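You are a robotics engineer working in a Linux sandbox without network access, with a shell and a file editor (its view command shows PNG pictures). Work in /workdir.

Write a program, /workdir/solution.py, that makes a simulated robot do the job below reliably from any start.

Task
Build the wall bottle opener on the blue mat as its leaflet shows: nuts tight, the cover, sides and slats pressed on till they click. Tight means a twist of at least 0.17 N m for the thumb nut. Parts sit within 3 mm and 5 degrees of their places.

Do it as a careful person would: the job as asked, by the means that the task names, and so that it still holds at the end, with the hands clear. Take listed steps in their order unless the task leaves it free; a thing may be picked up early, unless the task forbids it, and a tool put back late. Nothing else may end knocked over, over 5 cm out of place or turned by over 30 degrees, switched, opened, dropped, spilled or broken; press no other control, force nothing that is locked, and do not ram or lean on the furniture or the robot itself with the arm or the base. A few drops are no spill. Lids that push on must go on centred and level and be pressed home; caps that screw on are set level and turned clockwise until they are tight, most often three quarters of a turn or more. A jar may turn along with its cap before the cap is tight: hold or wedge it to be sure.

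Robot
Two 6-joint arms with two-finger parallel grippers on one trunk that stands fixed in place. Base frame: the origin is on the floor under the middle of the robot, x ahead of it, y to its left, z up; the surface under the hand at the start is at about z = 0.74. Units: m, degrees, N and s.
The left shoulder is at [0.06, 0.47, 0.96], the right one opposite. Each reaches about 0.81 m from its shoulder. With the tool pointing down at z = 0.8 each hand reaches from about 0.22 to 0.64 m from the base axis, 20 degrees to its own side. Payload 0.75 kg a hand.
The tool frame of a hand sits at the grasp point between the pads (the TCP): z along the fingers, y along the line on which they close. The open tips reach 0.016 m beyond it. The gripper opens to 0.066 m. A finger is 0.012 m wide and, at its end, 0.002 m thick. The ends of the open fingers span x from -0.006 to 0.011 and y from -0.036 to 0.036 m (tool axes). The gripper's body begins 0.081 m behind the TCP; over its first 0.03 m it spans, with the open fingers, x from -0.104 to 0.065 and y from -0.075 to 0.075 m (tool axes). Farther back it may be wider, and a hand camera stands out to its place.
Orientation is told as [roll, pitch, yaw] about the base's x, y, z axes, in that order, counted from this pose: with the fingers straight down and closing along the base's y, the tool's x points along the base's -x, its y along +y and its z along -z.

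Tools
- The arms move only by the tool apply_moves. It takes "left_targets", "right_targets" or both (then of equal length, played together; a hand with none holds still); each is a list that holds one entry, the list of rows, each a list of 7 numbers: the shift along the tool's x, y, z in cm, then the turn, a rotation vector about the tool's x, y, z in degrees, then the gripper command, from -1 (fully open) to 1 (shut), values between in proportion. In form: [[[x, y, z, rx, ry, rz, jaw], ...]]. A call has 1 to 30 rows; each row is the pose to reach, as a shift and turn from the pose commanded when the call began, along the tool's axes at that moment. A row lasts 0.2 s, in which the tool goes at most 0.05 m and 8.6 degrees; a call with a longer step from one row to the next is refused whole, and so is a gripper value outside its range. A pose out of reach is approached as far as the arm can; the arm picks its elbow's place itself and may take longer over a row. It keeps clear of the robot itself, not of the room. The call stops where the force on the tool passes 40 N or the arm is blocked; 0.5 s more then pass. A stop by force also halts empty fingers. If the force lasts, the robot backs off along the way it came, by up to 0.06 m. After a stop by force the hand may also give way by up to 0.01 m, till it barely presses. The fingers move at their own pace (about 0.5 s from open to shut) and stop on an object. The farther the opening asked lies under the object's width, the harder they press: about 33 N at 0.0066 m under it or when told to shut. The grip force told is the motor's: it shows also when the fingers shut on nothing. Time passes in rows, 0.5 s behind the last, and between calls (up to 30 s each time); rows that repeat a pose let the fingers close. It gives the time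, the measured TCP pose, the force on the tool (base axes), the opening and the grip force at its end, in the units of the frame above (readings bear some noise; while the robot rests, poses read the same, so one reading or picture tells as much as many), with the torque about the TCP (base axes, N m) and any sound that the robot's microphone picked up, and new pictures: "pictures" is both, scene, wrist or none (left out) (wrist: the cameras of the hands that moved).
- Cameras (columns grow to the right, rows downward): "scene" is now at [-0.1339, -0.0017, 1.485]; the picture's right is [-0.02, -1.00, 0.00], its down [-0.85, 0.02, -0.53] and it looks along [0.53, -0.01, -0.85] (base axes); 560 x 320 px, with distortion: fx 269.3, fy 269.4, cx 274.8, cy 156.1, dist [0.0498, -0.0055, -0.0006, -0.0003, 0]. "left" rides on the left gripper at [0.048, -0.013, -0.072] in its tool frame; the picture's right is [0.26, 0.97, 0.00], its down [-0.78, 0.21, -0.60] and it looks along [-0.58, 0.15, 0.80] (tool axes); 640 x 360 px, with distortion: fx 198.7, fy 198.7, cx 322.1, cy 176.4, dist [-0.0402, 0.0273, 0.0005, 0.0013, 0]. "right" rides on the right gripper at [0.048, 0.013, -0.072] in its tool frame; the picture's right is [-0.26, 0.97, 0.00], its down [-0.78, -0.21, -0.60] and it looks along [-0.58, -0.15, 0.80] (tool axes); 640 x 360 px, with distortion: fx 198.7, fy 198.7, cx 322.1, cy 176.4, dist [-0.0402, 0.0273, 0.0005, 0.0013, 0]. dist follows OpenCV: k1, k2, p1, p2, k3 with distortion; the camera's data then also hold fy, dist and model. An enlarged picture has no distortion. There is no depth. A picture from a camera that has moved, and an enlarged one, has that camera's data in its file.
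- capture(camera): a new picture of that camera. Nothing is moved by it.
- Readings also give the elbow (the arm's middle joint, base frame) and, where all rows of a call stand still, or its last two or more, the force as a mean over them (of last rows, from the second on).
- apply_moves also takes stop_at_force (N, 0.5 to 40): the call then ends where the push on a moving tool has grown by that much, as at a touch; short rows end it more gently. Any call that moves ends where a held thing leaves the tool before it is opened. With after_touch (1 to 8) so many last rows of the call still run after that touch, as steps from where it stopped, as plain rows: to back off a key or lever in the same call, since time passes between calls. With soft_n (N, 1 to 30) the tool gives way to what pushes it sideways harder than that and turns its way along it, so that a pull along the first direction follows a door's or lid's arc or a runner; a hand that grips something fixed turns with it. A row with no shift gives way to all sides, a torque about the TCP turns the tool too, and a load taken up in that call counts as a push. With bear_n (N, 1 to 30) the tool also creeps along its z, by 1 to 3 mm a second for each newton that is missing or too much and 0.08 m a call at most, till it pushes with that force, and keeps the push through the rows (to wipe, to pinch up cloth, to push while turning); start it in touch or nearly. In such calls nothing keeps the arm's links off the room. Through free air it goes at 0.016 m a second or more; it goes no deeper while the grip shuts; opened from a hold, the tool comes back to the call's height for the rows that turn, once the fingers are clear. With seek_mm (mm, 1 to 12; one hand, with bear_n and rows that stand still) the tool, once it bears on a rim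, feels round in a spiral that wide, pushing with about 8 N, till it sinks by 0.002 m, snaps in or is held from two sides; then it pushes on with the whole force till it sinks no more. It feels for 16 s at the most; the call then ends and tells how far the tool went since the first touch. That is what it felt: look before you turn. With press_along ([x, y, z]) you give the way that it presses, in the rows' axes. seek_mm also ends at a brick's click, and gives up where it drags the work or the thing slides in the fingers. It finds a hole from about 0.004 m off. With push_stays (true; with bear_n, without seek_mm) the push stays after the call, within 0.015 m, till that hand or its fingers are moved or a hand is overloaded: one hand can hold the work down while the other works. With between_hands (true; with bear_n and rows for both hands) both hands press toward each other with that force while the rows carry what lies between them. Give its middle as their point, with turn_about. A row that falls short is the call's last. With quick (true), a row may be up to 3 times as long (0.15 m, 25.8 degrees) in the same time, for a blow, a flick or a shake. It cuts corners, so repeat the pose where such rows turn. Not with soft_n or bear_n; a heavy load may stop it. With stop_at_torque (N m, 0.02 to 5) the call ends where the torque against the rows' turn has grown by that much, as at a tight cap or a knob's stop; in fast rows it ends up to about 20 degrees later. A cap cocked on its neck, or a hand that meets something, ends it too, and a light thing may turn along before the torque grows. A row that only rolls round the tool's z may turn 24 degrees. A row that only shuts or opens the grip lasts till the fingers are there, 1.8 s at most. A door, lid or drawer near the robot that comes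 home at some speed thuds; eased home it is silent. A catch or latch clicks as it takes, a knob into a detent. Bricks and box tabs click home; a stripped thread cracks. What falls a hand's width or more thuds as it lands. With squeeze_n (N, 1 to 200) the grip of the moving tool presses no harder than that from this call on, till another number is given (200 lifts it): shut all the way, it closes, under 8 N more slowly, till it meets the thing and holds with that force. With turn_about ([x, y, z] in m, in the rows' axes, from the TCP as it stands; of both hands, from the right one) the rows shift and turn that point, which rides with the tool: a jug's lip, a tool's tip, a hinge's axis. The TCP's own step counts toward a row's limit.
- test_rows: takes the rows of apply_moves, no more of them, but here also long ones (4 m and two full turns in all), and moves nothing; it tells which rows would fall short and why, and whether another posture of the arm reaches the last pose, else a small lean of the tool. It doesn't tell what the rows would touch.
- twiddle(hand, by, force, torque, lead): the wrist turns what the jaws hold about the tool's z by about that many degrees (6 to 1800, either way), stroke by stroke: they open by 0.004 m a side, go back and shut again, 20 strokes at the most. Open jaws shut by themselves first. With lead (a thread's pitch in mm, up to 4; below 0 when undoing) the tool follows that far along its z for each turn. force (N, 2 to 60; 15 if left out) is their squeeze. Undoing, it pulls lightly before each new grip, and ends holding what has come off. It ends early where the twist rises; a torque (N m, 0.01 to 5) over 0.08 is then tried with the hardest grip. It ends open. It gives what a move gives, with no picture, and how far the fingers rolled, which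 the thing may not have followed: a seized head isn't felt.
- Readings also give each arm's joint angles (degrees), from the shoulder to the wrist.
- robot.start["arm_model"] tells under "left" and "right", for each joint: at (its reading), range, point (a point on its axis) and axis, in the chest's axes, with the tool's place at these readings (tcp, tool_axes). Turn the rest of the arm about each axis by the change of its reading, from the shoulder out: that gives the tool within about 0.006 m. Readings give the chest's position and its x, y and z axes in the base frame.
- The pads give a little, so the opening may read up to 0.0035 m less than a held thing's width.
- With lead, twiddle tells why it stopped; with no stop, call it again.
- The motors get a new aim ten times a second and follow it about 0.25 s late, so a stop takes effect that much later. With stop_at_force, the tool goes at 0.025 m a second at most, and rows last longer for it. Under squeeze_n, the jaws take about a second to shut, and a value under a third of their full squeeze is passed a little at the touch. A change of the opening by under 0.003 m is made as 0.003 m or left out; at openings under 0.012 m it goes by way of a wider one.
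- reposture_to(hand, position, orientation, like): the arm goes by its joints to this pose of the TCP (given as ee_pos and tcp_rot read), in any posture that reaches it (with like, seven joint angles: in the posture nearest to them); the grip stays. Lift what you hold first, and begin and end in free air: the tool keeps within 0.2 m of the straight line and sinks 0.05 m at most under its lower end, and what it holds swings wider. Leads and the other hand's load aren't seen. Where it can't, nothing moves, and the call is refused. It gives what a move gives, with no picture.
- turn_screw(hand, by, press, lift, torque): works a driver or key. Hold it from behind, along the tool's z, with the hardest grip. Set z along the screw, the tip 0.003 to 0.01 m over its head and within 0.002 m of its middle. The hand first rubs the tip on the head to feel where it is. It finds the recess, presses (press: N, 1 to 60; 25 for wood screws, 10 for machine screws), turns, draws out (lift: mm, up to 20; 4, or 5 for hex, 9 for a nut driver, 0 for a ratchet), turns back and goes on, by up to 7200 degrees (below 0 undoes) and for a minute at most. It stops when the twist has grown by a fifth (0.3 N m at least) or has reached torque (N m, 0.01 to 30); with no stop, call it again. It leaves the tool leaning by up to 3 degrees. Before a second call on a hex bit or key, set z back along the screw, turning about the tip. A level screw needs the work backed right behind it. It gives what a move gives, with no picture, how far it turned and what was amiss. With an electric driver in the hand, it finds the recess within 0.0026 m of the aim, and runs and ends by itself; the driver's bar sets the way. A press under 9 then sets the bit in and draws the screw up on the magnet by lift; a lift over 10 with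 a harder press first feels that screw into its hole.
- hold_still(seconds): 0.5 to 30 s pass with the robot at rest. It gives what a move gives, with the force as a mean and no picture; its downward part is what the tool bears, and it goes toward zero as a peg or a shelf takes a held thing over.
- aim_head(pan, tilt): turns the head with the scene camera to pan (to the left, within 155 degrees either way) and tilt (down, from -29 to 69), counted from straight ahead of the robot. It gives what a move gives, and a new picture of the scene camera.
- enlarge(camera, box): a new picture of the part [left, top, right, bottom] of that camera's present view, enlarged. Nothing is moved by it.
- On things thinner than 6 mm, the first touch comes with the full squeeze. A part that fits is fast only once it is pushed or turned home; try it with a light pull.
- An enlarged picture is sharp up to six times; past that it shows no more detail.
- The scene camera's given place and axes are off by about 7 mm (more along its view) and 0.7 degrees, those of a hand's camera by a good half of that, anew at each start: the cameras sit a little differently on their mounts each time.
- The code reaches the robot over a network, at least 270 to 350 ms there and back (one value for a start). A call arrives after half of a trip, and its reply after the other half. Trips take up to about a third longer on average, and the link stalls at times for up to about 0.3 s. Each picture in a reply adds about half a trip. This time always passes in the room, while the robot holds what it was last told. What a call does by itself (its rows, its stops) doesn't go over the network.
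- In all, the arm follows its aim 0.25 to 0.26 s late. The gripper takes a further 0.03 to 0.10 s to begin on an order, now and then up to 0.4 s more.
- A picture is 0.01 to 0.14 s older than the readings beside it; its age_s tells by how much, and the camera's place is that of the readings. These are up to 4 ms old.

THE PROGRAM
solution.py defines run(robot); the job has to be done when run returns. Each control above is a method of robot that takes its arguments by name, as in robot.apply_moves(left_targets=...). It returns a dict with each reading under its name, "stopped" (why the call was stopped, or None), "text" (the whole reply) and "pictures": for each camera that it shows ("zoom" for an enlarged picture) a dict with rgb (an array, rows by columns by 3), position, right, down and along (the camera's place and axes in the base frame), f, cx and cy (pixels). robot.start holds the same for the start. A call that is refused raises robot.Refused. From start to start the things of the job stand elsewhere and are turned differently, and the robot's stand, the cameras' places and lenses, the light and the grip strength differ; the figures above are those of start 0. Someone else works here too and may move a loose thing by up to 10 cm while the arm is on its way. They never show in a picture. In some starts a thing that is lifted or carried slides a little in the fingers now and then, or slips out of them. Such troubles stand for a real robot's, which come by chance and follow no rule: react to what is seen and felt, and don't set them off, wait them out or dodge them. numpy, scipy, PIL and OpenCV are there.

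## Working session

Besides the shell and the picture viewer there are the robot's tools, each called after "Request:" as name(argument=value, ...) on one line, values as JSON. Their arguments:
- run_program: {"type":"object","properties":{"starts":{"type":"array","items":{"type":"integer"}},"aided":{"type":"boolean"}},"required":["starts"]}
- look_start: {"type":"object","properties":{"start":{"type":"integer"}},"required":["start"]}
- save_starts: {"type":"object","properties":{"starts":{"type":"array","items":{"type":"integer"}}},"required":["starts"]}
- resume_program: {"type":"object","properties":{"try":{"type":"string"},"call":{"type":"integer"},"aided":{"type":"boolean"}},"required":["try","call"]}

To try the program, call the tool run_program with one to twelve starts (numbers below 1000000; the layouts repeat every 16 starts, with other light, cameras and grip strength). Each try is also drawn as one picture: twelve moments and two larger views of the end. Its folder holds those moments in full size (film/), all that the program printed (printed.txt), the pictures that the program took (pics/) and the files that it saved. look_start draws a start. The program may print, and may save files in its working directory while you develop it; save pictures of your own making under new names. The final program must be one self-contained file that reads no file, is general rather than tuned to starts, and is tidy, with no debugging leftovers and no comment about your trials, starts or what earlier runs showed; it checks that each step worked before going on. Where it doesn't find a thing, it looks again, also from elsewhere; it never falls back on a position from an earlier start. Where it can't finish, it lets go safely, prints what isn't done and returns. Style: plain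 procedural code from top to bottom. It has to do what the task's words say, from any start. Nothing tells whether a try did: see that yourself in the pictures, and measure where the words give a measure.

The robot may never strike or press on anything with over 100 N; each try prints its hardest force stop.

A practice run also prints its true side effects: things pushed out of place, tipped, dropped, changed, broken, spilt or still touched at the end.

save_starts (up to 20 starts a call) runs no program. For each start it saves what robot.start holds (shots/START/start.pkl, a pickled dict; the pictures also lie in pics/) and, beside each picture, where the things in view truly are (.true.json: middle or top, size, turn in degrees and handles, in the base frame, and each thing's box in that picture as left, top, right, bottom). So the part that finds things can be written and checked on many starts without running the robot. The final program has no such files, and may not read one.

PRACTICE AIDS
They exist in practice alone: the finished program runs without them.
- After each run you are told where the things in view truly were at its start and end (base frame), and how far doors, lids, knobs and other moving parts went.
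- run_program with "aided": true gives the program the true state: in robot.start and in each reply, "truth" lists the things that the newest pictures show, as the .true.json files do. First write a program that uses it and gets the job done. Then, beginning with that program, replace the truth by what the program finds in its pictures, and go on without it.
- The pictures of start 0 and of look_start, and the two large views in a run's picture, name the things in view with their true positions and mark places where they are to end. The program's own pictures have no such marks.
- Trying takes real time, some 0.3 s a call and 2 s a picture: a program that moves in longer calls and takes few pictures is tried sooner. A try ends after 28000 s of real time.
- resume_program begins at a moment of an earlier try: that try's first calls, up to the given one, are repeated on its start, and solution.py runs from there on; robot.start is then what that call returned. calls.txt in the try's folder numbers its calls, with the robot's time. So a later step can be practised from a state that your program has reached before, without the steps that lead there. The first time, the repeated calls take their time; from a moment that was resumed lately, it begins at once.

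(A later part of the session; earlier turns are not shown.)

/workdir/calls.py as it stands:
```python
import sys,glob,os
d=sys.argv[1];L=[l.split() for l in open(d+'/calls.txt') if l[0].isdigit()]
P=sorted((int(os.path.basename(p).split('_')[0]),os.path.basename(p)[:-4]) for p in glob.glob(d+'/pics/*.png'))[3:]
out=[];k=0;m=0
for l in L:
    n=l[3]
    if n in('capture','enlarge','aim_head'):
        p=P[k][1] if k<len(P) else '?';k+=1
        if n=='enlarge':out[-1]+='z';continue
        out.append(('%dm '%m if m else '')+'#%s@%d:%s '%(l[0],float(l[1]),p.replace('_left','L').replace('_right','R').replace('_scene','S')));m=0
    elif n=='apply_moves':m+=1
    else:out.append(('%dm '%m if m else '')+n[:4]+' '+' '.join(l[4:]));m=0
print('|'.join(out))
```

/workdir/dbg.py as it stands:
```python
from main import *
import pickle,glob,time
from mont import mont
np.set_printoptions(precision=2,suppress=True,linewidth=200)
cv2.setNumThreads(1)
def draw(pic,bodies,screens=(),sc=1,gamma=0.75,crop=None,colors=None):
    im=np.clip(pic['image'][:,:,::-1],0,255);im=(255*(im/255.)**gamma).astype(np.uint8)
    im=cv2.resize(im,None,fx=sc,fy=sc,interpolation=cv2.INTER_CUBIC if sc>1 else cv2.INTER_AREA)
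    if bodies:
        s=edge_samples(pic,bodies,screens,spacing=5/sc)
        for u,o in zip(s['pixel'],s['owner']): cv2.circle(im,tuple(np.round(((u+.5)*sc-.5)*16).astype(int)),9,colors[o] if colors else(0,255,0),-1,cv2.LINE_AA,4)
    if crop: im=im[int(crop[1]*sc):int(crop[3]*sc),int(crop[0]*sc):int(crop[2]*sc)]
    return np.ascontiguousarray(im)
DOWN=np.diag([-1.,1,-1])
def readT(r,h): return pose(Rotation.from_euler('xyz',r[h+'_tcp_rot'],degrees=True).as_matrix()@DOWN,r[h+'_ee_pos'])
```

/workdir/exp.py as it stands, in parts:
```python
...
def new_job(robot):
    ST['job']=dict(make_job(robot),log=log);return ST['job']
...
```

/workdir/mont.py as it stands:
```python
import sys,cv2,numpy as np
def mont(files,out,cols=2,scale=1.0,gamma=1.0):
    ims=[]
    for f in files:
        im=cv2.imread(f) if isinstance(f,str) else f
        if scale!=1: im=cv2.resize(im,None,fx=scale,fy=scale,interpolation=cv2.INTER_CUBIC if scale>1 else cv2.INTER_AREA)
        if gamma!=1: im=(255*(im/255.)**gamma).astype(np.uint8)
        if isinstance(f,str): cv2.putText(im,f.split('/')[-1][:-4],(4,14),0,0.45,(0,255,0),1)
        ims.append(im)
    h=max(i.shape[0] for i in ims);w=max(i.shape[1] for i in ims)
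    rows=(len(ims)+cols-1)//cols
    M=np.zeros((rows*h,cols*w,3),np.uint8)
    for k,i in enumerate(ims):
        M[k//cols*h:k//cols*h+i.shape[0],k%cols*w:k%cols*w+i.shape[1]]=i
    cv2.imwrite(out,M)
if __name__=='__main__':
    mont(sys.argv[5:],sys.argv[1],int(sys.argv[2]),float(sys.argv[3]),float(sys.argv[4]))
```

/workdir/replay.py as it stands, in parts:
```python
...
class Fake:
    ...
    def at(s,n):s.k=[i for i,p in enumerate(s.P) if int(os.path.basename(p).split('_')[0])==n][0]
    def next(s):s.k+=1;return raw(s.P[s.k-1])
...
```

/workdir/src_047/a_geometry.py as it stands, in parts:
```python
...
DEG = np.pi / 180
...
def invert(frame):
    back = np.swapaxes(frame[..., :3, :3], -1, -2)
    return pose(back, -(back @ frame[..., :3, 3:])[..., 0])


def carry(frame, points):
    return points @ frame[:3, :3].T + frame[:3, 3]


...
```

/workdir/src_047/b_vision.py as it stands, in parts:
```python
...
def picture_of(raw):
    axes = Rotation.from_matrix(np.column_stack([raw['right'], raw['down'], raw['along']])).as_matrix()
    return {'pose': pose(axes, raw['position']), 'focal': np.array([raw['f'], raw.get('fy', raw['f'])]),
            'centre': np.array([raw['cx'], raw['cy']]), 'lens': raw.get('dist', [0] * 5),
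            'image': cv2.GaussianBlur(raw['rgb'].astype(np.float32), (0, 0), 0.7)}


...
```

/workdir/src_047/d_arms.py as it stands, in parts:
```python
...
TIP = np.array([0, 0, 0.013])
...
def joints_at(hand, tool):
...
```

```bash
cd /workdir && cat src/f_look.py; cat runs/047_start170/pics/529_right.json; cat runs/047_start170/pics/547_right.json; cat runs/047_start170/pics/557_right.json
```

```text
# ---------------------------------------------------------------- looking

# The least match of a good fit, in all and in its weakest direction.
GOOD_MATCH, ALL_ROUND = 0.5, 0.38
# The doubt about the tilt of a part that may have fallen, and of one that was seen or put down since.
UNCHECKED, CHECKED = 3 * DEG, 0.5 * DEG


def enlarged(robot, camera, box):
    return picture_of(robot.enlarge(camera=camera, box=[int(round(side)) for side in box])['pictures']['zoom'])


def overview(job, area):
    """A sharp picture of the scene camera that shows these points."""
    robot = job['robot']
    wide = picture_of(robot.capture(camera='scene')['pictures']['scene'])
    limit = np.array(wide['image'].shape[1::-1])
    pixels = np.clip(project(wide, area)[0], 0, limit)
    tile = limit // 4
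    low, high = np.minimum(pixels.min(0), limit - tile), np.maximum(pixels.max(0) - tile, 0)
    counts = np.ceil(np.maximum(high - low, 0) / (tile - 4)).astype(int) + 1
    starts = itertools.product(*[np.linspace(a, b, count).round() for a, b, count in zip(low, high, counts)])
    picture = joined([enlarged(robot, 'scene', (*start, *(start + tile))) for start in starts])
    picture['pose'] = job['scene fix'] @ picture['pose']
    return picture


def hand_pictures(arm, points=None):
    """A picture of the hand's camera, and an enlarged one round the points, at their likely true poses."""
    robot, hand = arm['robot'], arm['hand']
    pictures = [picture_of(robot.capture(camera=hand)['pictures'][hand])]
    age_errors(arm)

    def correct(picture):
        arm['joints'] = joints_at(hand, picture['pose'] @ invert(arm['mount']))
        picture['pose'] = true_tool(arm, arm['joints'], arm['error']) @ arm['mount']
    correct(pictures[0])
    if points is not None:
        limit = np.array(pictures[0]['image'].shape[1::-1])
        pixels = project(pictures[0], points)[0]
        span = limit * np.clip(((np.ptp(pixels, axis=0) + 24) / limit).max(), 0.25, 0.55)
        start = np.clip((pixels.min(0) + pixels.max(0) - span) / 2, 0, limit - span)
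        pictures.append(enlarged(robot, hand, (*start, *(start + span))))
        correct(pictures[1])
    return pictures


def fingers_of(arm):
    return {'kind': 'fingers', 'shape': finger_shape(arm['gap'] + 0.002 * (arm['held'] is not None)), 'pose': grip_pose(arm)}


def measure_fingers(arm):
    """Finds where the fingers truly are before the hand's camera, whose place is least sure along its view."""
    mount, twists = arm['mount'], spread(0.005, 0.005, 0.004, 0.004)
    starts = [pose(place=mount[:3, 2] * depth) for depth in np.arange(-0.016, 0.013, 0.004)]
    for opening in (0.034, 0.014):
        set_opening(arm, opening)
        pictures = hand_pictures(arm, carry(grip_pose(arm), np.array([(-0.01, -0.03, 0.02), (0.015, 0.03, -0.025)])))
        pictures, fits = [dict(picture, pose=mount) for picture in pictures], []
        for start in starts:
            fingers = dict(fingers_of(arm), pose=start)
            group = mover([fingers], twists, mount[:3, 3])
            rough_fit(pictures[0], [fingers], [], group)
            fine_fit(pictures[:1], [fingers], [], [group])
            fits.append((fine_fit(pictures, [fingers], [], [group])[0], fingers['pose'], group['doubt']))
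        _, arm['fingers'], doubt = max(fits, key=lambda fit: fit[0])
        starts, twists = [arm['fingers']], twists @ np.linalg.cholesky(doubt) * 2
    set_opening(arm, FULL_OPENING)


def grip_doubt(arm, scale):
    """How a part can sit askew between the fingers: mostly along their faces."""
    axes = grip_pose(arm)[:3, :3]
    sizes = np.array([scale, 0.3 * MM, scale, 0.7 * DEG, scale / MM * 1.5 * DEG, 0.7 * DEG])
    return np.kron(np.eye(2), axes) * sizes


def sits_well(body):
    return body['seen'] < 25 or body['match'] > GOOD_MATCH


def rating(body):
    return body['match'] * body['seen'] / (body['seen'] + 20) - 0.5 * (body['weakest'] < ALL_ROUND)


def fit_afresh(pictures, body, screens, starts, twists, pivot, least=-np.inf):
    """Moves a body to the best of its fits from several starts, each a pose and a deduction from its rating."""
    for frame, deduction in starts:
        trial = dict(body, pose=frame)
        group = mover([trial], twists, pivot)
        rough_fit(pictures[0], [trial], screens, group, False)
        fine_fit(pictures[:1], [trial], screens, [group])
        fine_fit(pictures, [trial], screens, [group], FINER)
        if rating(trial) - deduction > least:
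            least = rating(trial) - deduction
            body.update(trial)


def fit_grip(pictures, arm, fingers, screens):
    """Finds the held part anew, however it has turned or slid between the fingers."""
    part, tip, closing = arm['held'], carry(fingers['pose'], TIP), fingers['pose'][:3, 1]
    sideways = np.cross(closing, UP)
    twists = [np.r_[0, 0, 0, closing * angle] for angle in range(-24, 25, 8)]
    twists += [np.r_[-UP * sink, closing * angle] for angle in (-10, 0, 10) for sink in (5, 10, 15)]
    twists += [np.r_[sideways * slide, 0, 0, 0] for slide in (-12, -6, 6, 12)]
    twists += [np.r_[0, 0, 0, sideways * angle] for angle in (-26, -13, 13, 26) if part['kind'] in ROUND]
    starts = [(twisted(part['pose'], twist * np.repeat((MM, DEG), 3), tip), 0.003 * size(twist)) for twist in twists]
    fit_afresh(pictures, part, screens, starts, grip_doubt(arm, 0.003), tip)


def fit_fallen(pictures, part, screens):
    """Finds a round part anew near its place, however it is tipped. A nut on its head looks much like one that stands."""
    kind, middle, starts = part['kind'], middle_of(part), []
    spot = (*middle[:2], resting_height(screens, kind, middle[None])[0])
    deductions = {0: 0.02, 90: 0.08, **{'nut': {60: 0.08, 180: -0.06}, 'cover': {180: 0.08}, 'slug': {45: 0.08}}[kind]}
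    for tipped in (0, 25, 45, 65, 90) if kind == 'slug' else range(0, 181, 30):
        yaws = yaw_of(part['pose']) + np.linspace(0, 2 * np.pi, 1 + int(14 * np.sin(tipped * DEG)), endpoint=False)
        starts += [(flat(*spot, yaw) @ lying(kind, tipped), deductions.get(tipped, 0.16)) for yaw in yaws]
    twists = spread(0.005, 0.002, 6 * DEG, 8 * DEG)
    fit_afresh(pictures, part, screens, starts, twists, middle, rating(part))
    if not upright(part['pose']):
        starts = [(twisted(part['pose'], twists @ CHANCE.normal(0, 0.5, 6), middle_of(part)), 0.01) for _ in range(24)]
        fit_afresh(pictures, part, screens, starts, twists / 3, middle_of(part), rating(part))


def fit_racked(job, pictures, part, expected, screens):
    """Finds a panel anew that is expected in a slot of the rack, however it leans or has slid there."""
    frames = [frame for frame in racked_poses(job, part['kind']) if size(frame[:3, 3] - expected[:3, 3]) < 0.02]
    for frame, slide in itertools.product(frames, (0, -0.006, 0.006)):
        start = frame @ flat(slide, 0, 0)
        fit_afresh(pictures, part, screens, [(start, 0.01)], spread(0.002, 0.001, 2 * DEG, DEG), start[:3, 3], rating(part))


def convincing(body):
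    """Whether a fit shows the body beyond doubt. The edges of a part that may have fallen have to match all round."""
    if body.get('state') == 'loose' and (body['kind'] in ROUND or body['askew'] == UNCHECKED):
        return body['seen'] >= 80 and sits_well(body) and body['weakest'] > (0.66 if body['kind'] == 'plinth' else ALL_ROUND)
    return body['seen'] >= 25 and sits_well(body)


def fit_view(job, arm, pictures, fingers, still, target, leeway, first):
    """Fits the camera, the board, the loose things and the held part to the pictures of a hand's camera.

    A rough search comes first: for the camera by all that stands still, for the board apart from that, or for neither.
    """
    wide, held, screens = pictures[0], arm['held'], [fingers, job['surroundings']]
    carried, built = [] if held is None else [held], assembly(job)
    loose = [body for body in still if body.get('state') == 'loose']
    camera = tool_mover(arm, [*pictures, fingers, *carried], 0.2 * (leeway - 1))
    stir = 0.003 * leeway if job['board']['stirred'] else 0.0008 * leeway ** 1.5
    groups = [camera, mover(built, spread(stir, 0.0002, 0.05 * DEG, 6 * stir))]
    if first == 'together':
        rough_fit(wide, still, screens + carried, camera)
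    if first == 'apart':
        rough_fit(wide, [job['bench'], *loose], screens + carried + built, camera)
        rough_fit(wide, built, screens + carried + loose, groups[1])
    for body in loose:
        if body is target:
            doubt = spread(0.003, 0.0005 + body['askew'] * body['shape']['radius'], body['askew'], 1.5 * DEG)
            groups.append(mover([body], leeway * doubt, middle_of(body)))
            rough_fit(wide, [body], screens + [other for other in still if other is not body], groups[-1])
        else:
            groups.append(mover([body], spread(0.0015, 0.0004, 0, 0.7 * DEG)))
    if target is not None and target.get('state') == 'set':
        groups.append(mover([target], spread(0.0004, target['lift'] / 2 + 0.001, DEG, 0.3 * DEG), middle_of(target)))
        if target['lift']:
            rough_fit(wide, [target], screens + [other for other in still if other is not target], groups[-1])
    for body in carried:
        if leeway > 1 and first == 'together':
            fit_grip(pictures, arm, fingers, screens)
        groups.append(mover([body], grip_doubt(arm, 0.002), carry(fingers['pose'], TIP)))
        rough_fit(wide, [body], screens, groups[-1])
    fine_fit(pictures[:1], still + carried, screens, groups)
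    return fine_fit(pictures, still + carried, screens, groups, FINER)[0], camera


def look(job, arm, target=None, close=True):
    """Takes pictures with the hand's camera and brings all that is known up to them.

    What doesn't fit stays as it was. Returns the wide picture if the board, the held part and the
    target all fit; else None.
    """
    held = arm['held']
    if held is not None:
        held['pose'] = grip_pose(arm) @ held['grip']
    wanted = [body for body in (held, target) if body is not None]
    points = carry(wanted[0]['pose'], wanted[0]['shape']['corners']) if wanted and close else None
    if close and held is not None:
        points = np.vstack([points, points - UP * 0.02])
    pictures = hand_pictures(arm, points)
    wide, fingers = pictures[0], fingers_of(arm)
    if held is not None:
        held['pose'] = fingers['pose'] @ held['grip']
    still = [body for body in things(job, job['surroundings'])
             if body['shape']['radius'] > 0.1 or in_frame(wide, *project(wide, middle_of(body)), -40)]
    members = [*pictures, fingers, *things(job), *wanted]
    for body in members:
        body.update(seen=0, match=0, weakest=0)
    before, fits = [dict(body) for body in members], []
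    for leeway, first in ((1, 'together'), (1, 'neither'), (1, 'apart'), (3, 'together'), (3, 'apart')):
        match, camera = fit_view(job, arm, pictures, fingers, still, target, leeway, first)
        sound = match > GOOD_MATCH and (sits_well(job['board']) or match > 0.65 and job['board']['match'] > 0.3)
        good = sound and all(map(convincing, wanted))
        moved = camera['twists'] @ camera['moved']
        fits.append((good, sound, match - 0.01 * leeway - 3 * size(moved[:3]), camera, [dict(body) for body in members]))
        for body, old in zip(members, before):
            body['pose'] = old['pose']
        enough = 0.72 if size(moved[3:]) < 1.5 * DEG else 0.82
        if good and sits_well(job['board']) and match > enough and all(body['match'] > 0.7 for body in wanted):
            break
    _, sound, _, camera, fitted = max(fits, key=lambda fit: fit[:3])
    for body, new in zip(members, fitted):
        body.update(seen=new['seen'], match=new['match'], weakest=new['weakest'])
    job['debug'] = (pictures, [body for body in things(job, job['surroundings'])], fitted, members, max(fits, key=lambda fit: fit[:3])[2], camera, len(fits), None)
    if not sound:
        return None
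    learn_errors(arm, camera)
    expected = target and target['pose']
    for body, new in zip(members, fitted):
        if 'image' in body or body.get('state') != 'loose' and body is not held or sits_well(body):
            body['pose'] = new['pose']
    if target is not None and target.get('state') == 'loose' and target['kind'] in ROUND:
        if target['askew'] == UNCHECKED or target['match'] < 0.7:
            fit_fallen(pictures, target, [fingers, *things(job, target)])
    if target is not None and target.get('state') == 'loose' and target['kind'] in SLOTTED and rating(target) < 0.6:
        fit_racked(job, pictures, target, expected, [fingers, *things(job, target)])
    job['board']['stirred'] &= job['board']['seen'] < 25
    if held is not None and sits_well(held):
        held['grip'] = invert(fingers['pose']) @ held['pose']
    return wide if all(map(convincing, wanted)) else None
{"position": [0.5187, -0.1148, 0.8368], "right": [-0.9794, 0.1675, 0.1129], "down": [0.1572, 0.2813, 0.9466], "along": [0.1267, 0.945, -0.3018], "f": 198.7, "cx": 322.1, "cy": 176.4, "fy": 198.7, "dist": [-0.0402, 0.0273, 0.0005, 0.0013, 0], "model": "radial", "age_s": 0.036}{"position": [0.5428, -0.1453, 0.8271], "right": [-0.9482, 0.2915, 0.1266], "down": [0.2039, 0.2521, 0.946], "along": [0.2438, 0.9227, -0.2985], "f": 198.7, "cx": 322.1, "cy": 176.4, "fy": 198.7, "dist": [-0.0402, 0.0273, 0.0005, 0.0013, 0], "model": "radial", "age_s": 0.022}{"position": [0.5221, -0.1231, 0.8486], "right": [-0.9743, 0.1841, 0.1296], "down": [0.1803, 0.294, 0.9387], "along": [0.1348, 0.9379, -0.3197], "f": 198.7, "cx": 322.1, "cy": 176.4, "fy": 198.7, "dist": [-0.0402, 0.0273, 0.0005, 0.0013, 0], "model": "radial", "age_s": 0.03}
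```

```bash
cd /workdir && export PYTHONPATH=.:$PYTHONPATH OMP_NUM_THREADS=1 && cat > t_170.py <<'E'
from replay import *
np.set_printoptions(precision=3,suppress=True,linewidth=200)
for folder,pics in (('runs/047_start170',(227,245,320,342,357,361,405,422,511,529,547,557,566,575,579,588)),('runs/047_start154',(209,228,301,320,334,381,399,490,508,526,537,546,553,557))):
    r=Fake(folder);job=new_job(r);arm=job['arms'][1]
    print(folder)
    for n in pics:
        r.at(n);p=picture_of(r.next());tool=p['pose']@invert(arm['mount'])
        print(n,carry(tool,TIP),joints_at('right',tool)/DEG)
E
python3 t_170.py; sed -n '455,490p' runs/047_start154/calls.txt | tr '\n' ';'; cat exp.py
```

```text
runs/047_start170
227 [ 0.55  -0.103  0.834] [ 28.494  54.858  46.588  26.022  70.951 -81.451]
245 [ 0.55  -0.104  0.796] [ 28.64   57.659  48.289  26.345  67.04  -83.578]
320 [ 0.545 -0.107  0.799] [ 28.538  55.743  51.662  26.797  65.713 -84.419]
342 [ 0.541 -0.108  0.793] [ 28.52   55.487  53.27   27.245  64.861 -85.128]
357 [ 0.538 -0.111  0.794] [ 28.378  54.379  55.363  27.674  63.965 -85.485]
361 [ 0.537 -0.111  0.826] [ 28.36   51.863  53.924  27.054  67.948 -83.901]
405 [ 0.534 -0.02   0.833] [ 34.428  56.657  46.83   34.346  59.277 -71.781]
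422 [ 0.533 -0.019  0.798] [ 34.671  59.157  48.774  35.706  55.254 -74.807]
511 [ 0.53  -0.024  0.798] [ 34.363  57.353  52.495  36.909  53.608 -76.687]
529 [ 0.53  -0.025  0.798] [ 34.295  57.233  52.853  36.967  53.402 -76.912]
547 [ 0.565 -0.058  0.788] [ 30.399  58.349  52.645  37.184  51.183 -74.201]
557 [ 0.534 -0.034  0.808] [ 33.455  56.376  52.105  35.522  55.838 -74.62 ]
566 [ 0.524 -0.021  0.819] [ 34.834  55.402  52.254  36.09   55.675 -75.48 ]
575 [ 0.529 -0.022  0.82 ] [ 34.597  55.434  51.827  35.579  55.387 -74.824]
579 [ 0.526 -0.021  0.839] [ 35.982  55.39   46.331  28.787  61.484 -68.297]
588 [ 0.526 -0.023  0.817] [ 35.856  57.533  46.335  28.934  60.31  -68.771]
runs/047_start154
209 [ 0.552 -0.103  0.828] [ 28.614  56.184  44.9    25.409  71.484 -80.409]
228 [ 0.55  -0.103  0.798] [ 28.545  57.725  47.866  26.731  67.393 -83.079]
301 [ 0.549 -0.105  0.797] [ 28.484  57.054  49.404  26.602  66.435 -83.22 ]
320 [ 0.547 -0.106  0.796] [ 28.513  56.494  50.735  26.73   65.631 -83.465]
334 [ 0.548 -0.106  0.797] [ 28.429  56.561  50.385  26.793  65.882 -83.565]
381 [ 0.539 -0.015  0.831] [ 34.667  58.884  42.711  33.472  60.616 -69.924]
399 [ 0.54  -0.016  0.798] [ 34.52   61.143  44.868  35.271  56.438 -73.32 ]
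490 [ 0.539 -0.014  0.797] [ 34.726  61.107  45.141  35.239  56.019 -72.934]
508 [ 0.541 -0.012  0.798] [ 34.779  61.819  43.648  34.929  56.391 -72.533]
526 [ 0.552 -0.025  0.788] [ 33.311  62.978  42.97   34.77   56.542 -71.012]
537 [ 0.534 -0.004  0.82 ] [ 35.56   60.395  42.115  34.278  59.323 -71.132]
546 [ 0.54  -0.009  0.82 ] [ 34.952  60.262  42.439  34.25   58.671 -71.224]
553 [ 0.538 -0.011  0.814] [ 34.936  60.707  42.558  34.213  58.898 -71.136]
557 [ 0.539 -0.01   0.831] [ 33.879  57.877  47.051  40.352  56.44  -76.197]
455 934.9 s apply_moves;456 939.0 s apply_moves;457 940.5 s apply_moves;458 942.8 s apply_moves;459 943.2 s capture;460 943.8 s enlarge;461 945.6 s apply_moves;462 947.1 s apply_moves;463 950.9 s apply_moves;464 952.4 s apply_moves;465 954.8 s apply_moves;466 955.9 s apply_moves;467 957.4 s apply_moves;468 961.5 s apply_moves;469 963.0 s apply_moves;470 965.3 s apply_moves;471 966.5 s apply_moves;472 968.0 s apply_moves;473 972.4 s apply_moves;474 973.9 s apply_moves;475 975.0 s reposture_to;476 977.2 s apply_moves;477 977.6 s capture;478 978.1 s enlarge;479 980.9 s apply_moves;480 983.5 s apply_moves;481 985.7 s apply_moves;482 987.6 s apply_moves;483 989.0 s apply_moves;484 990.2 s reposture_to;485 992.1 s apply_moves;486 993.2 s apply_moves;487 993.6 s capture;488 994.2 s enlarge;489 996.1 s apply_moves;490 997.5 s apply_moves;"""development harness: logs, truth comparison, overlays, checkpoints"""
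import sys,os; sys.path.insert(0,'/workdir')
import main
from main import *
from dbg import draw
from col import NAMES
import pickle,time,json,functools
cv2.setNumThreads(1)
np.set_printoptions(precision=1,suppress=True,linewidth=200)
ST={'truth':None,'n':0,'calls':0,'depth':0,'keep':0}
U=np.r_[[1e3]*3,[57.3]*3]
def tbodies(tr): return [{'kind':NAMES[t['name']],'c':np.array(t['centre']),'yaw':t['yaw'],'tilt':t['tilt']} for t in tr if t['name'] in NAMES]
def log(*a):
    with np.printoptions(precision=2):print(' '*ST['depth']+'#%d'%ST['calls'],*a,file=ST['f'],flush=True)
class Wrap:
    def __init__(s,r): s.r=r;s.start=r.start;s.Refused=r.Refused;s.log=open('replies.txt','w');ST['f']=open('log.txt','w')
    def __getattr__(s,n):
        f=getattr(s.r,n)
        def g(**k):
            r=f(**k);ST['calls']+=1
            if 'clock' in r:ST['last']=r
            if r.get('truth'):ST['truth']=r['truth']
            if 'clock' in r:ST['all']=[]
            ST['all']=ST.get('all',[])+list(r.get('truth') or [])
            if r.get('heard') or r.get('stopped') or any('reach' in x for x in r):log('!!',r.get('heard'),r.get('stopped'),[x for x in r if 'reach' in x])
            s.log.write('#%d %s %s\n%s\n'%(ST['calls'],n,{a:b for a,b in k.items() if 'targets' not in a},r['text'].split('truth')[0][:1500]));s.log.flush()
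            return r
        return g
def rel(job,body):
    T=tbodies(ST['truth'] or []);b=[t for t in T if t['kind']=='board'];c=[t for t in T if t['kind']==body['kind']]
    if not b or not c:return ''
    Bt=flat(*b[0]['c'][:2],TABLE+.002,b[0]['yaw']*DEG);Be=job['board']['pose']
    e=carry(invert(Be),middle_of(body));t=min(c,key=lambda t:size(carry(invert(Bt),t['c'])-e));tt=carry(invert(Bt),t['c'])
    return 'true %s err %s tilt %.0f/%.0f'%(np.round(tt*1e3),(e-tt)*1e3,np.degrees(np.arccos(np.clip(body["pose"][2,2],-1,1))),t['tilt'])
_look=main.look
def look(job,arm,target=None,close=True):
    r=_look(job,arm,target,close);pics,bodies,fitted,members,match,cam,n,good=job.pop('debug');ST['n']+=1
    F=[b for b in fitted if 'image' in b];S=[b for b in fitted if b.get('kind') in('fingers','surroundings')];B=[b for b in fitted if 'shape' in b and b['kind'] not in('fingers','surroundings')]
    cv2.imwrite('L%03d.jpg'%ST['n'],np.hstack([cv2.resize(draw(p,B,S),(640,360)) for p in F]))
    b=arm['held'] or target
    if ST['keep']:pickle.dump(dict(pics=[dict({k:p[k] for k in('pose','focal','centre','lens')},image=cv2.imencode('.png',p['image'].round().astype(np.uint8))[1]) for p in F],bodies=[{k:x.get(k) for k in('kind','pose','state')} for x in B],fingers=(S[0]['pose'],arm['gap']+.002*(arm['held'] is not None)),truth=ST['truth'],target=[i for i,x in enumerate(B) if b and x['kind']==b['kind'] and size(x['pose'][:3,3]-b['pose'][:3,3])<.002][:1]),open('L%03d.pkl'%ST['n'],'wb'))
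    o='' if b is None else '%s %.2f/%d w%.2f %s'%(b['kind'],b['match'],b['seen'],b['weakest'],rel(job,b))
    if arm['held'] is not None and 'place' in b:
        d=difference(np.eye(4),held_offset(job,arm))*U
        if size(d[:3])<60:o+=' at %s'%np.round(d,1)
    log('L%d'%ST['n'],'ok' if r is not None else 'BAD','x%d m%.2f brd %.2f/%d cam %.1f/%.1f'%(n,match,job['board']['match'],job['board']['seen'],*[size(x) for x in((cam['twists']@cam['moved'])*U).reshape(2,3)]),o)
    return r
main.look=look
def traced(name):
    f=getattr(main,name)
    def g(*a,**k):
        log(name,*[x for x in a if isinstance(x,str)]);ST['depth']+=1;r=f(*a,**k);ST['depth']-=1
        if r is False:log(name,'FALSE')
        return r
    setattr(main,name,g)
for n in'take_hold put_down slide_board catch_thread lower_onto hook_into push_down screw_tight survey press_on free_hand centre_board'.split():
    if hasattr(main,n):traced(n)
_bear=main.bear
def bear(arm,goal,force,*a,**k):
    r=_bear(arm,goal,force,*a,**k);job=ST['job'];p=arm['held']
    d=difference(np.eye(4),held_offset(job,arm)) if p is not None and 'place' in p else difference(goal,grip_pose(arm))
    log('  bear',force,np.round(d*U,1),r[arm['hand']+'_wrist_force']);return r
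main.bear=bear
_follow=main.follow
def follow(arm,path,free=True,**k):
    q=arm['joints'];pl=arm['play'].copy();r=_follow(arm,path,free,**k)
    if free and not r['stopped']:
        with open('moves.pkl','ab') as f:pickle.dump(dict(n=ST['calls'],hand=arm['hand'],q0=q,path=np.array(path),q=arm['joints'],aim=joints_at(arm['hand'],arm['aim']),play=pl,held=arm['held'] and arm['held']['kind'],F=r[arm['hand']+'_wrist_force']),f)
    return r
main.follow=follow
def save(job,name):
    j={k:v for k,v in job.items() if k not in('robot','debug','log')};j['arms']=[dict(a,robot=None) for a in job['arms']];j['overviews']=[{k:p[k] for k in('pose','focal','centre','lens','image')} for p in job['overviews']];pickle.dump(j,open(name,'wb'))
def load(robot,name):
    j=pickle.load(open(name,'rb'));j['robot']=robot;j['log']=log;j.setdefault('blocked rests',[]);j.setdefault('overviews',[]);j.setdefault('first places',[]);ST['job']=j
    for a in j['arms']:a['robot']=robot
    for b in things(j)+j['parts']:
        if b['kind'] in SHAPES:b['shape']=SHAPES[b['kind']]
    j['surroundings']['shape']=SURROUNDINGS
    return j
def new_job(robot):
    ST['job']=dict(make_job(robot),log=log);return ST['job']
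def steps(job,which,base=0):
    for i in which:
        save(job,'s%d_%d.pkl'%(i,base+ST['calls']));t=time.time();ok=main.do_step(job,*steps_for(job)[i]);ok and i in(7,10) and main.centre_board(job);print(i,STEPS[i][0],ok,'%.0fs'%(time.time()-t),end='; ',flush=True)
        if not ok:return False
    save(job,'s11_%d.pkl'%(base+ST['calls']));return True
def whole(robot,keep=0):
    job=new_job(Wrap(robot));ST['keep']=keep
    if not get_ready(job):print('NO BENCH');return
    log('MISSING',missing(job))
    steps(job,range(11))
    for a in job['arms']:go_home(job,a)
    import resource;print('cpu %.0f rss %d'%(time.process_time(),resource.getrusage(0).ru_maxrss>>10))

RNG=np.random.default_rng()
DROPS={}
_travel=main.travel
def travel(job,arm,goal):
    p=arm['held']
    if p is None or not DROPS.get(p['kind']) or not holds(arm,p['width']) or ST.get('lifted') is not p or not upright(p['pose']):return _travel(job,arm,goal)
    ST['lifted']=None
    for o in job['arms']:
        if o is not arm:go_home(job,o)
    path=plan_way(job,arm,joints_for(arm,goal))
    if path is None:return False
    DROPS[p['kind']]-=1;k=int(RNG.integers(0,len(path)));path=np.vstack([arm['joints'],path,[path[-1]]*5])
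    path[k:,4]+=RNG.uniform(-12,12)*DEG*(p['kind'] in ROUND);follow(arm,path[:k+1]);arm['opening']=min(.066,arm['gap']+.007);follow(arm,path[k+1:k+5]);set_opening(arm,0);log('INJECTED DROP',p['kind'],k,len(path)-6);return False
main.travel=travel
_pick=main.pick_up
def pick_up(job,plan):
    r=_pick(job,plan);ST['lifted']=plan['part'];arm=plan['arm'];k=plan['part']['kind']
    if r and ST.get('inj',0)<4 and RNG.random()<ST.get('p',{}).get(k,0):
        ST['inj']=ST.get('inj',0)+1
        if RNG.random()<.15:DROPS[k]=1;return r
        set_opening(arm,min(.066,arm['gap']+.007));set_opening(arm,0);log('INJECTED LIFT DROP',k);return False
    return r
main.pick_up=pick_up
_fm=main.find_missing
def find_missing(job,picture,screens=(),fallen=False):
    n=len(job['parts']);miss=missing(job)
    if fallen and miss:
        ST['nf']=ST.get('nf',0)+1
        pickle.dump(dict(pic=dict({k:picture[k] for k in('pose','focal','centre','lens')},image=cv2.imencode('.png',picture['image'].round().astype(np.uint8))[1]),bodies=[{k:x.get(k) for k in('kind','pose','state')} for x in things(job)],fingers=[(s['pose'],s['shape']) for s in screens],truth=ST['all'],missing=miss),open('F%03d.pkl'%ST['nf'],'wb'))
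    _fm(job,picture,screens,fallen)
    if fallen and miss:
        keep=ST['truth'];ST['truth']=ST['all']
        log('F%d'%ST['nf'],'hand' if screens else 'scene',miss,*['FOUND %s %.2f %s'%(b['kind'],b['merit'],rel(job,b)) for b in job['parts'][n:]]);ST['truth']=keep
main.find_missing=find_missing
def stress(robot,p=.2,nut=.35):
    ST['p']=dict({k:p for k in GRASPS},nut=nut);whole(robot,1)
def drops(robot,**which):
    job=new_job(Wrap(robot));ST['keep']=1;DROPS.update(which);main.screw_tight=lambda *a:True
    if not get_ready(job):print('NO BENCH');return
    steps(job,range(3))
    for a in job['arms']:go_home(job,a)
def raw_picture(p):
    from PIL import Image
    j=json.load(open(p[:-4]+'.json'));j['rgb']=np.array(Image.open(p).convert('RGB'));return picture_of(j)
def late_start(robot,folder,done,last):
    """goes on in an unaided try, with the first steps done"""
    r=Wrap(robot);r.start=dict(r.hold_still(seconds=.5),pictures={h:r.capture(camera=h)['pictures'][h] for h in HANDS})
    job=new_job(r);ST['keep']=1;fb=main.find_bench
    def find_bench(job,picture):
        ok=fb(job,picture)
        job['parts']=[dict(kind=k,shape=SHAPES[k],state='set',lift=0,place=p,pose=job['board']['pose']@p) for k,p in steps_for(job)[:done]]
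        return ok
    main.find_bench=find_bench;lr=main.look_round;main.look_round=lambda *a,**k:None
    get_ready(job);main.look_round=lr;log('MISSING',missing(job))
    p=joined([raw_picture('/workdir/%s/pics/%03d_zoom.png'%(folder,n)) for n in(5,6,7,8)]);p['pose']=job['scene fix']@p['pose'];job['overviews']=[p]
    job['parts']=[b for b in job['parts'] if b['kind']!=STEPS[done][0] or b['state']!='loose'];job['first places']=[x for x in job['first places'] if x[0]!=STEPS[done][0]]
    main.survey(job);steps(job,range(done,last+1))
    for a in job['arms']:go_home(job,a)
```

```bash
cd /workdir && export PYTHONPATH=.:$PYTHONPATH OMP_NUM_THREADS=1 && cat > solution.py <<'E'
def run(robot):
    print(robot.start['text'][:2500])
    print({k:v for k,v in robot.start.items() if k not in ('text','pictures','arm_model')})
E
python3 calls.py runs/047_start164 | fold -w 220; echo; echo; python3 calls.py runs/047_start171 | fold -w 220 | tail -n 6
```

```text
repo |repo |#3@5:003S |#4@5:004S zzzz|2m #11@25:012L z|1m #14@28:015L z|1m #17@30:019L |1m #19@34:021L |1m #21@39:024L |4m #26@52:031R z|1m #29@55:034R z|1m #32@58:038R |1m #34@62:041R |1m #36@66:043R |3m #40@87:049L |12
m #53@106:065L |1m #55@112:068L z|7m #64@128:079L z|2m #68@133:083L z|7m #77@146:094L z|3m #82@152:100L z|1m #85@157:103L z|8m repo |2m #98@181:119S zzzz|#103@188:124S zzzz|1m #109@198:130L |1m #111@210:133L |1m #113@223
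:136L |1m #115@234:138L |2m #118@249:142L |1m #120@257:144L |1m #122@263:147L |2m #125@278:151R |1m #127@291:153R |1m #129@305:156R |1m #131@315:158R |2m #134@330:162R |1m #136@339:164R |1m #138@346:166R |3m #142@368:172
L |27m #170@409:202L |2m #173@418:205S zzzz|2m #180@436:212L z|1m #183@444:216S zzzz|2m #190@460:223L z|2m #194@471:228S zzzz|2m #201@487:235L z|2m #205@497:240S zzzz|1m #211@508:246L |1m #213@521:248L |1m #215@537:251L 
|1m #217@552:253L |2m #220@571:257L |1m #222@581:259L |1m #224@588:261L |2m #227@607:265R |1m #229@622:267R |1m #231@638:270R |1m #233@651:272R |2m #236@669:275R |1m #238@679:278R |1m #240@687:280R 


4m #502@947:551R z|4m #508@963:558L z|6m repo |3m #520@985:570S zzzz|2m #527@1002:577L z|2m #531@1011:581S zzzz|2m #538@1029:588L z|9m #549@1048:599L z|2m #553@1052:603L z|4m #559@1059:609L z|3m #564@1066:615L z|2m #568@
1079:619R z|10m #580@1101:631R z|4m #586@1110:637R z|4m #592@1125:644L z|5m #599@1138:651L z|2m #603@1142:655L z|5m #610@1151:662L z|4m #616@1159:668L z|3m #621@1172:673R z|10m #633@1195:686R z|2m #637@1199:690R z|4m #64
3@1206:696R z|4m #649@1214:702R z|4m #655@1229:708L z|5m #662@1243:715L z|2m #666@1248:720L z|2m #670@1253:724L z|5m #677@1261:731L z|7m #686@1275:740L z|1m #689@1279:743L |13m #703@1300:757L |3m #707@1314:762L z|7m #716
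@1336:771L z|2m #720@1341:775L z|26m #748@1381:804L z|3m #753@1389:809L z|2m #757@1395:813L z|15m #774@1419:830L z|3m #779@1426:835L z|2m #783@1432:839L z|25m #810@1470:867L z|3m #815@1478:872L z|9m #826@1500:883S zzzz|#
831@1506:888S zzzz|1m #837@1517:894L z|1m #840@1523:897S zzzz|1m #846@1534:903L z|1m #849@1540:906S zzzz|1m #855@1552:912L z|1m #858@1558:915S zzzz|1m #864@1570:921L z|1m #867@1577:924S zzzz|1m #873@1588:930L z|1m #876@1
595:933S zzzz|2m #883@1609:940L z|2m #887@1618:944S zzzz|#892@1624:949S zzzz|#897@1631:954S zzzz|2m #904@1645:961L z
```

Request:
resume_program(try="047_start170", call=498)

```text
start 170: the program ran to its end; ended at 990 s after 0 calls; force stops 0; side effects: op casting is still touched; op nut1 is still touched; picture: runs/048_start170/film.png
truly, at the start (base frame, m): back board middle [0.542, 0.032, 0.766], turned 96.0 degrees; pale plinth middle [0.32, 0.185, 0.757], turned -90.0 degrees; cast opener middle [0.403, 0.185, 0.762], turned -90.0 degrees; crate bottom middle [0.413, 0.04, 0.771], turned -90.0 degrees; magnet slug middle [0.362, -0.198, 0.75], turned -90.0 degrees; thumb nut middle [0.533, 0.255, 0.75], turned 90.0 degrees; crate side middle [0.313, 0.04, 0.777], turned -90.0 degrees; crate slat middle [0.362, -0.06, 0.757], turned -92.0 degrees; thumb nut middle [0.584, 0.249, 0.75], turned -9.0 degrees; crate side middle [0.363, 0.04, 0.777], turned -90.0 degrees; crate slat middle [0.359, -0.137, 0.757], turned -94.0 degrees; magnet cover middle [0.592, -0.193, 0.753], turned 177.0 degrees; end panel middle [0.505, 0.304, 0.874], turned 0.0 degrees; end panel middle [0.505, 0.368, 0.874], turned 0.0 degrees; long divider middle [0.335, 0.407, 0.786], turned -90.0 degrees; short divider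 middle [0.505, 0.433, 0.781], turned 0.0 degrees
truly, at the end (base frame, m): back board middle [0.558, -0.007, 0.767], turned 114.0 degrees; pale plinth middle [0.595, -0.089, 0.767], turned -66.0 degrees; cast opener middle [0.596, -0.09, 0.782], turned 114.0 degrees; crate bottom middle [0.413, 0.04, 0.771], turned -90.0 degrees; magnet slug middle [0.362, -0.198, 0.75], turned -90.0 degrees; thumb nut middle [0.612, -0.13, 0.787], turned -90.0 degrees; crate side middle [0.313, 0.04, 0.777], turned -90.0 degrees; crate slat middle [0.362, -0.06, 0.757], turned -92.0 degrees; thumb nut middle [0.576, -0.048, 0.787], turned -109.0 degrees; crate side middle [0.363, 0.039, 0.777], turned -90.0 degrees; crate slat middle [0.359, -0.137, 0.757], turned -94.0 degrees; magnet cover middle [0.592, -0.193, 0.753], turned 177.0 degrees; leaflet middle [0.771, 0.126, 0.873], turned -98.0 degrees; long divider middle [0.335, 0.407, 0.786], turned -90.0 degrees; end panel middle [0.505, 0.368, 0.874], turned 0.0 degrees; end panel middle [0.505, 0.304, 0.874], turned 0.0 degrees
clock: 990.0
left_ee_pos: [0.2477, 0.4197, 1.0535]
left_tcp_rot: [-0.4, -0.9, 0.1]
left_wrist_force: [-0.6, -0.4, -0.7]
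left_moment: [0.01, -0.01, -0.01]
left_finger_gap: 0.0328
left_finger_force: 0.0
left_joint angles: [14.8, -32.1, 0.0, 120.7, 0.2, 90.5, 14.9]
left_elbow: [-0.045, 0.498, 1.246]
right_ee_pos: [0.5637, -0.065, 0.7995]
right_tcp_rot: [-1.9, -36.4, 85.7]
right_wrist_force: [-6.3, -6.1, -2.6]
right_moment: [-0.07, -0.62, -2.89]
right_finger_gap: 0.0351
right_finger_force: 5.2
right_joint angles: [30.5, 58.2, 0.0, 52.8, 37.0, 50.9, -73.9]
right_elbow: [0.3069, -0.3251, 1.0671]
right joints allow a turn about the tool's z of: [250.0, -90.0]
chest position: [0.0002, 0.0002, 0.9601]
chest axes: [[1.0, 0.0, -0.0004], [0.0, 1.0, 0.0], [0.0004, 0.0, 1.0]]
head pan, tilt: [3.1, 50.0]
{'stopped': None, 'clock': 990.0, 'left_ee_pos': [0.2477, 0.4197, 1.0535], 'left_tcp_rot': [-0.4, -0.9, 0.1], 'left_wrist_force': [-0.6, -0.4, -0.7], 'left_moment': [0.01, -0.01, -0.01], 'left_finger_gap': 0.0328, 'left_finger_force': 0.0, 'left_joint angles': [14.8, -32.1, 0.0, 120.7, 0.2, 90.5, 14.9], 'left_elbow': [-0.045, 0.498, 1.246], 'right_ee_pos': [0.5637, -0.065, 0.7995], 'right_tcp_rot': [-1.9, -36.4, 85.7], 'right_wrist_force': [-6.3, -6.1, -2.6], 'right_moment': [-0.07, -0.62, -2.89], 'right_finger_gap': 0.0351, 'right_finger_force': 5.2, 'right_joint angles': [30.5, 58.2, 0.0, 52.8, 37.0, 50.9, -73.9], 'right_elbow': [0.3069, -0.3251, 1.0671], "right joints allow a turn about the tool's z of": [250.0, -90.0], 'chest position': [0.0002, 0.0002, 0.9601], 'chest axes': [[1.0, 0.0, -0.0004], [0.0, 1.0, 0.0], [0.0004, 0.0, 1.0]], 'head pan, tilt': [3.1, 50.0]}
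```

View /workdir/runs/047_start164/film.png

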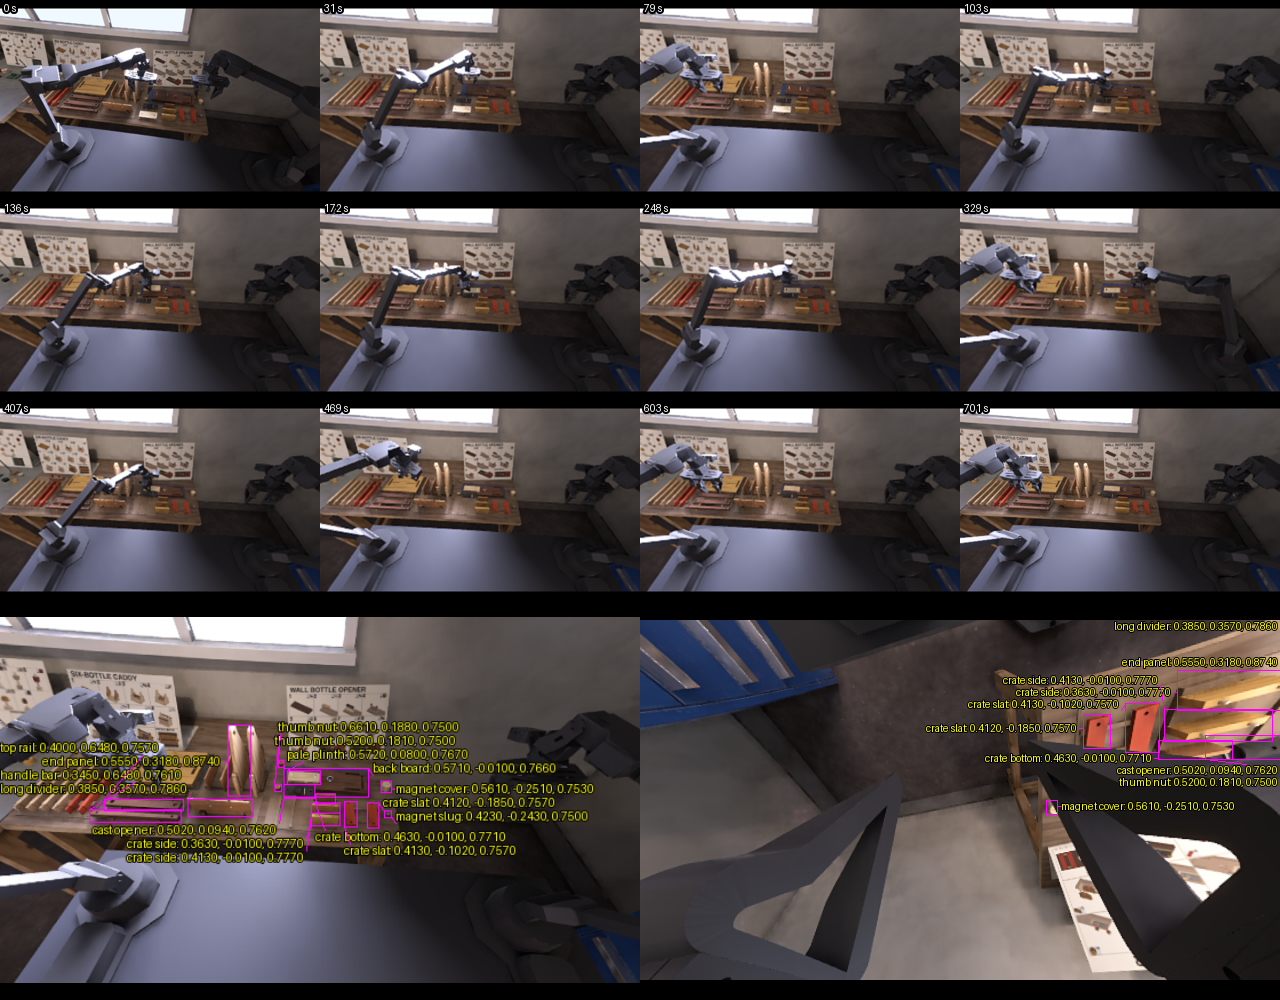

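View /workdir/runs/047_start171/film.png

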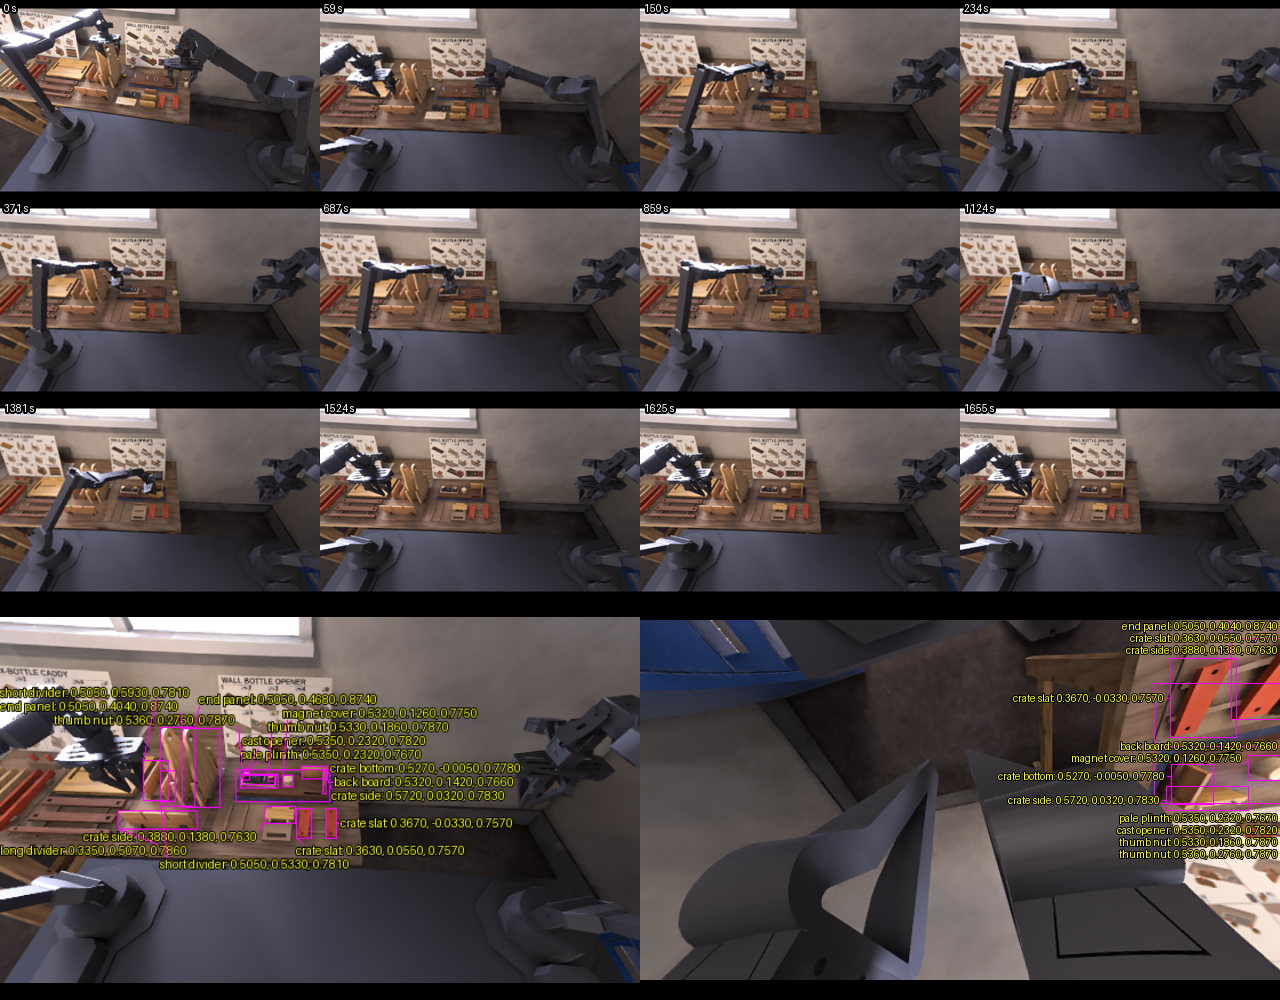

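```bash
cd /workdir && cp final_047.py solution.py && ls runs/048_start170 runs/048_start170/* | head -40; python3 mont.py /tmp/m.jpg 2 1.2 0.7 runs/047_start170/pics/529_right.png runs/047_start170/pics/547_right.png runs/047_start154/pics/508_right.png runs/047_start154/pics/526_right.png
```

```text
runs/048_start170/calls.txt
runs/048_start170/film.png
runs/048_start170/printed.txt
runs/048_start170/solution.py

runs/048_start170:
calls.txt
film
film.png
printed.txt
solution.py

runs/048_start170/film:
00_0s.png
01_40s.png
02_87s.png
03_131s.png
04_165s.png
05_243s.png
06_301s.png
07_425s.png
08_527s.png
09_657s.png
10_903s.png
11_990s.png
```

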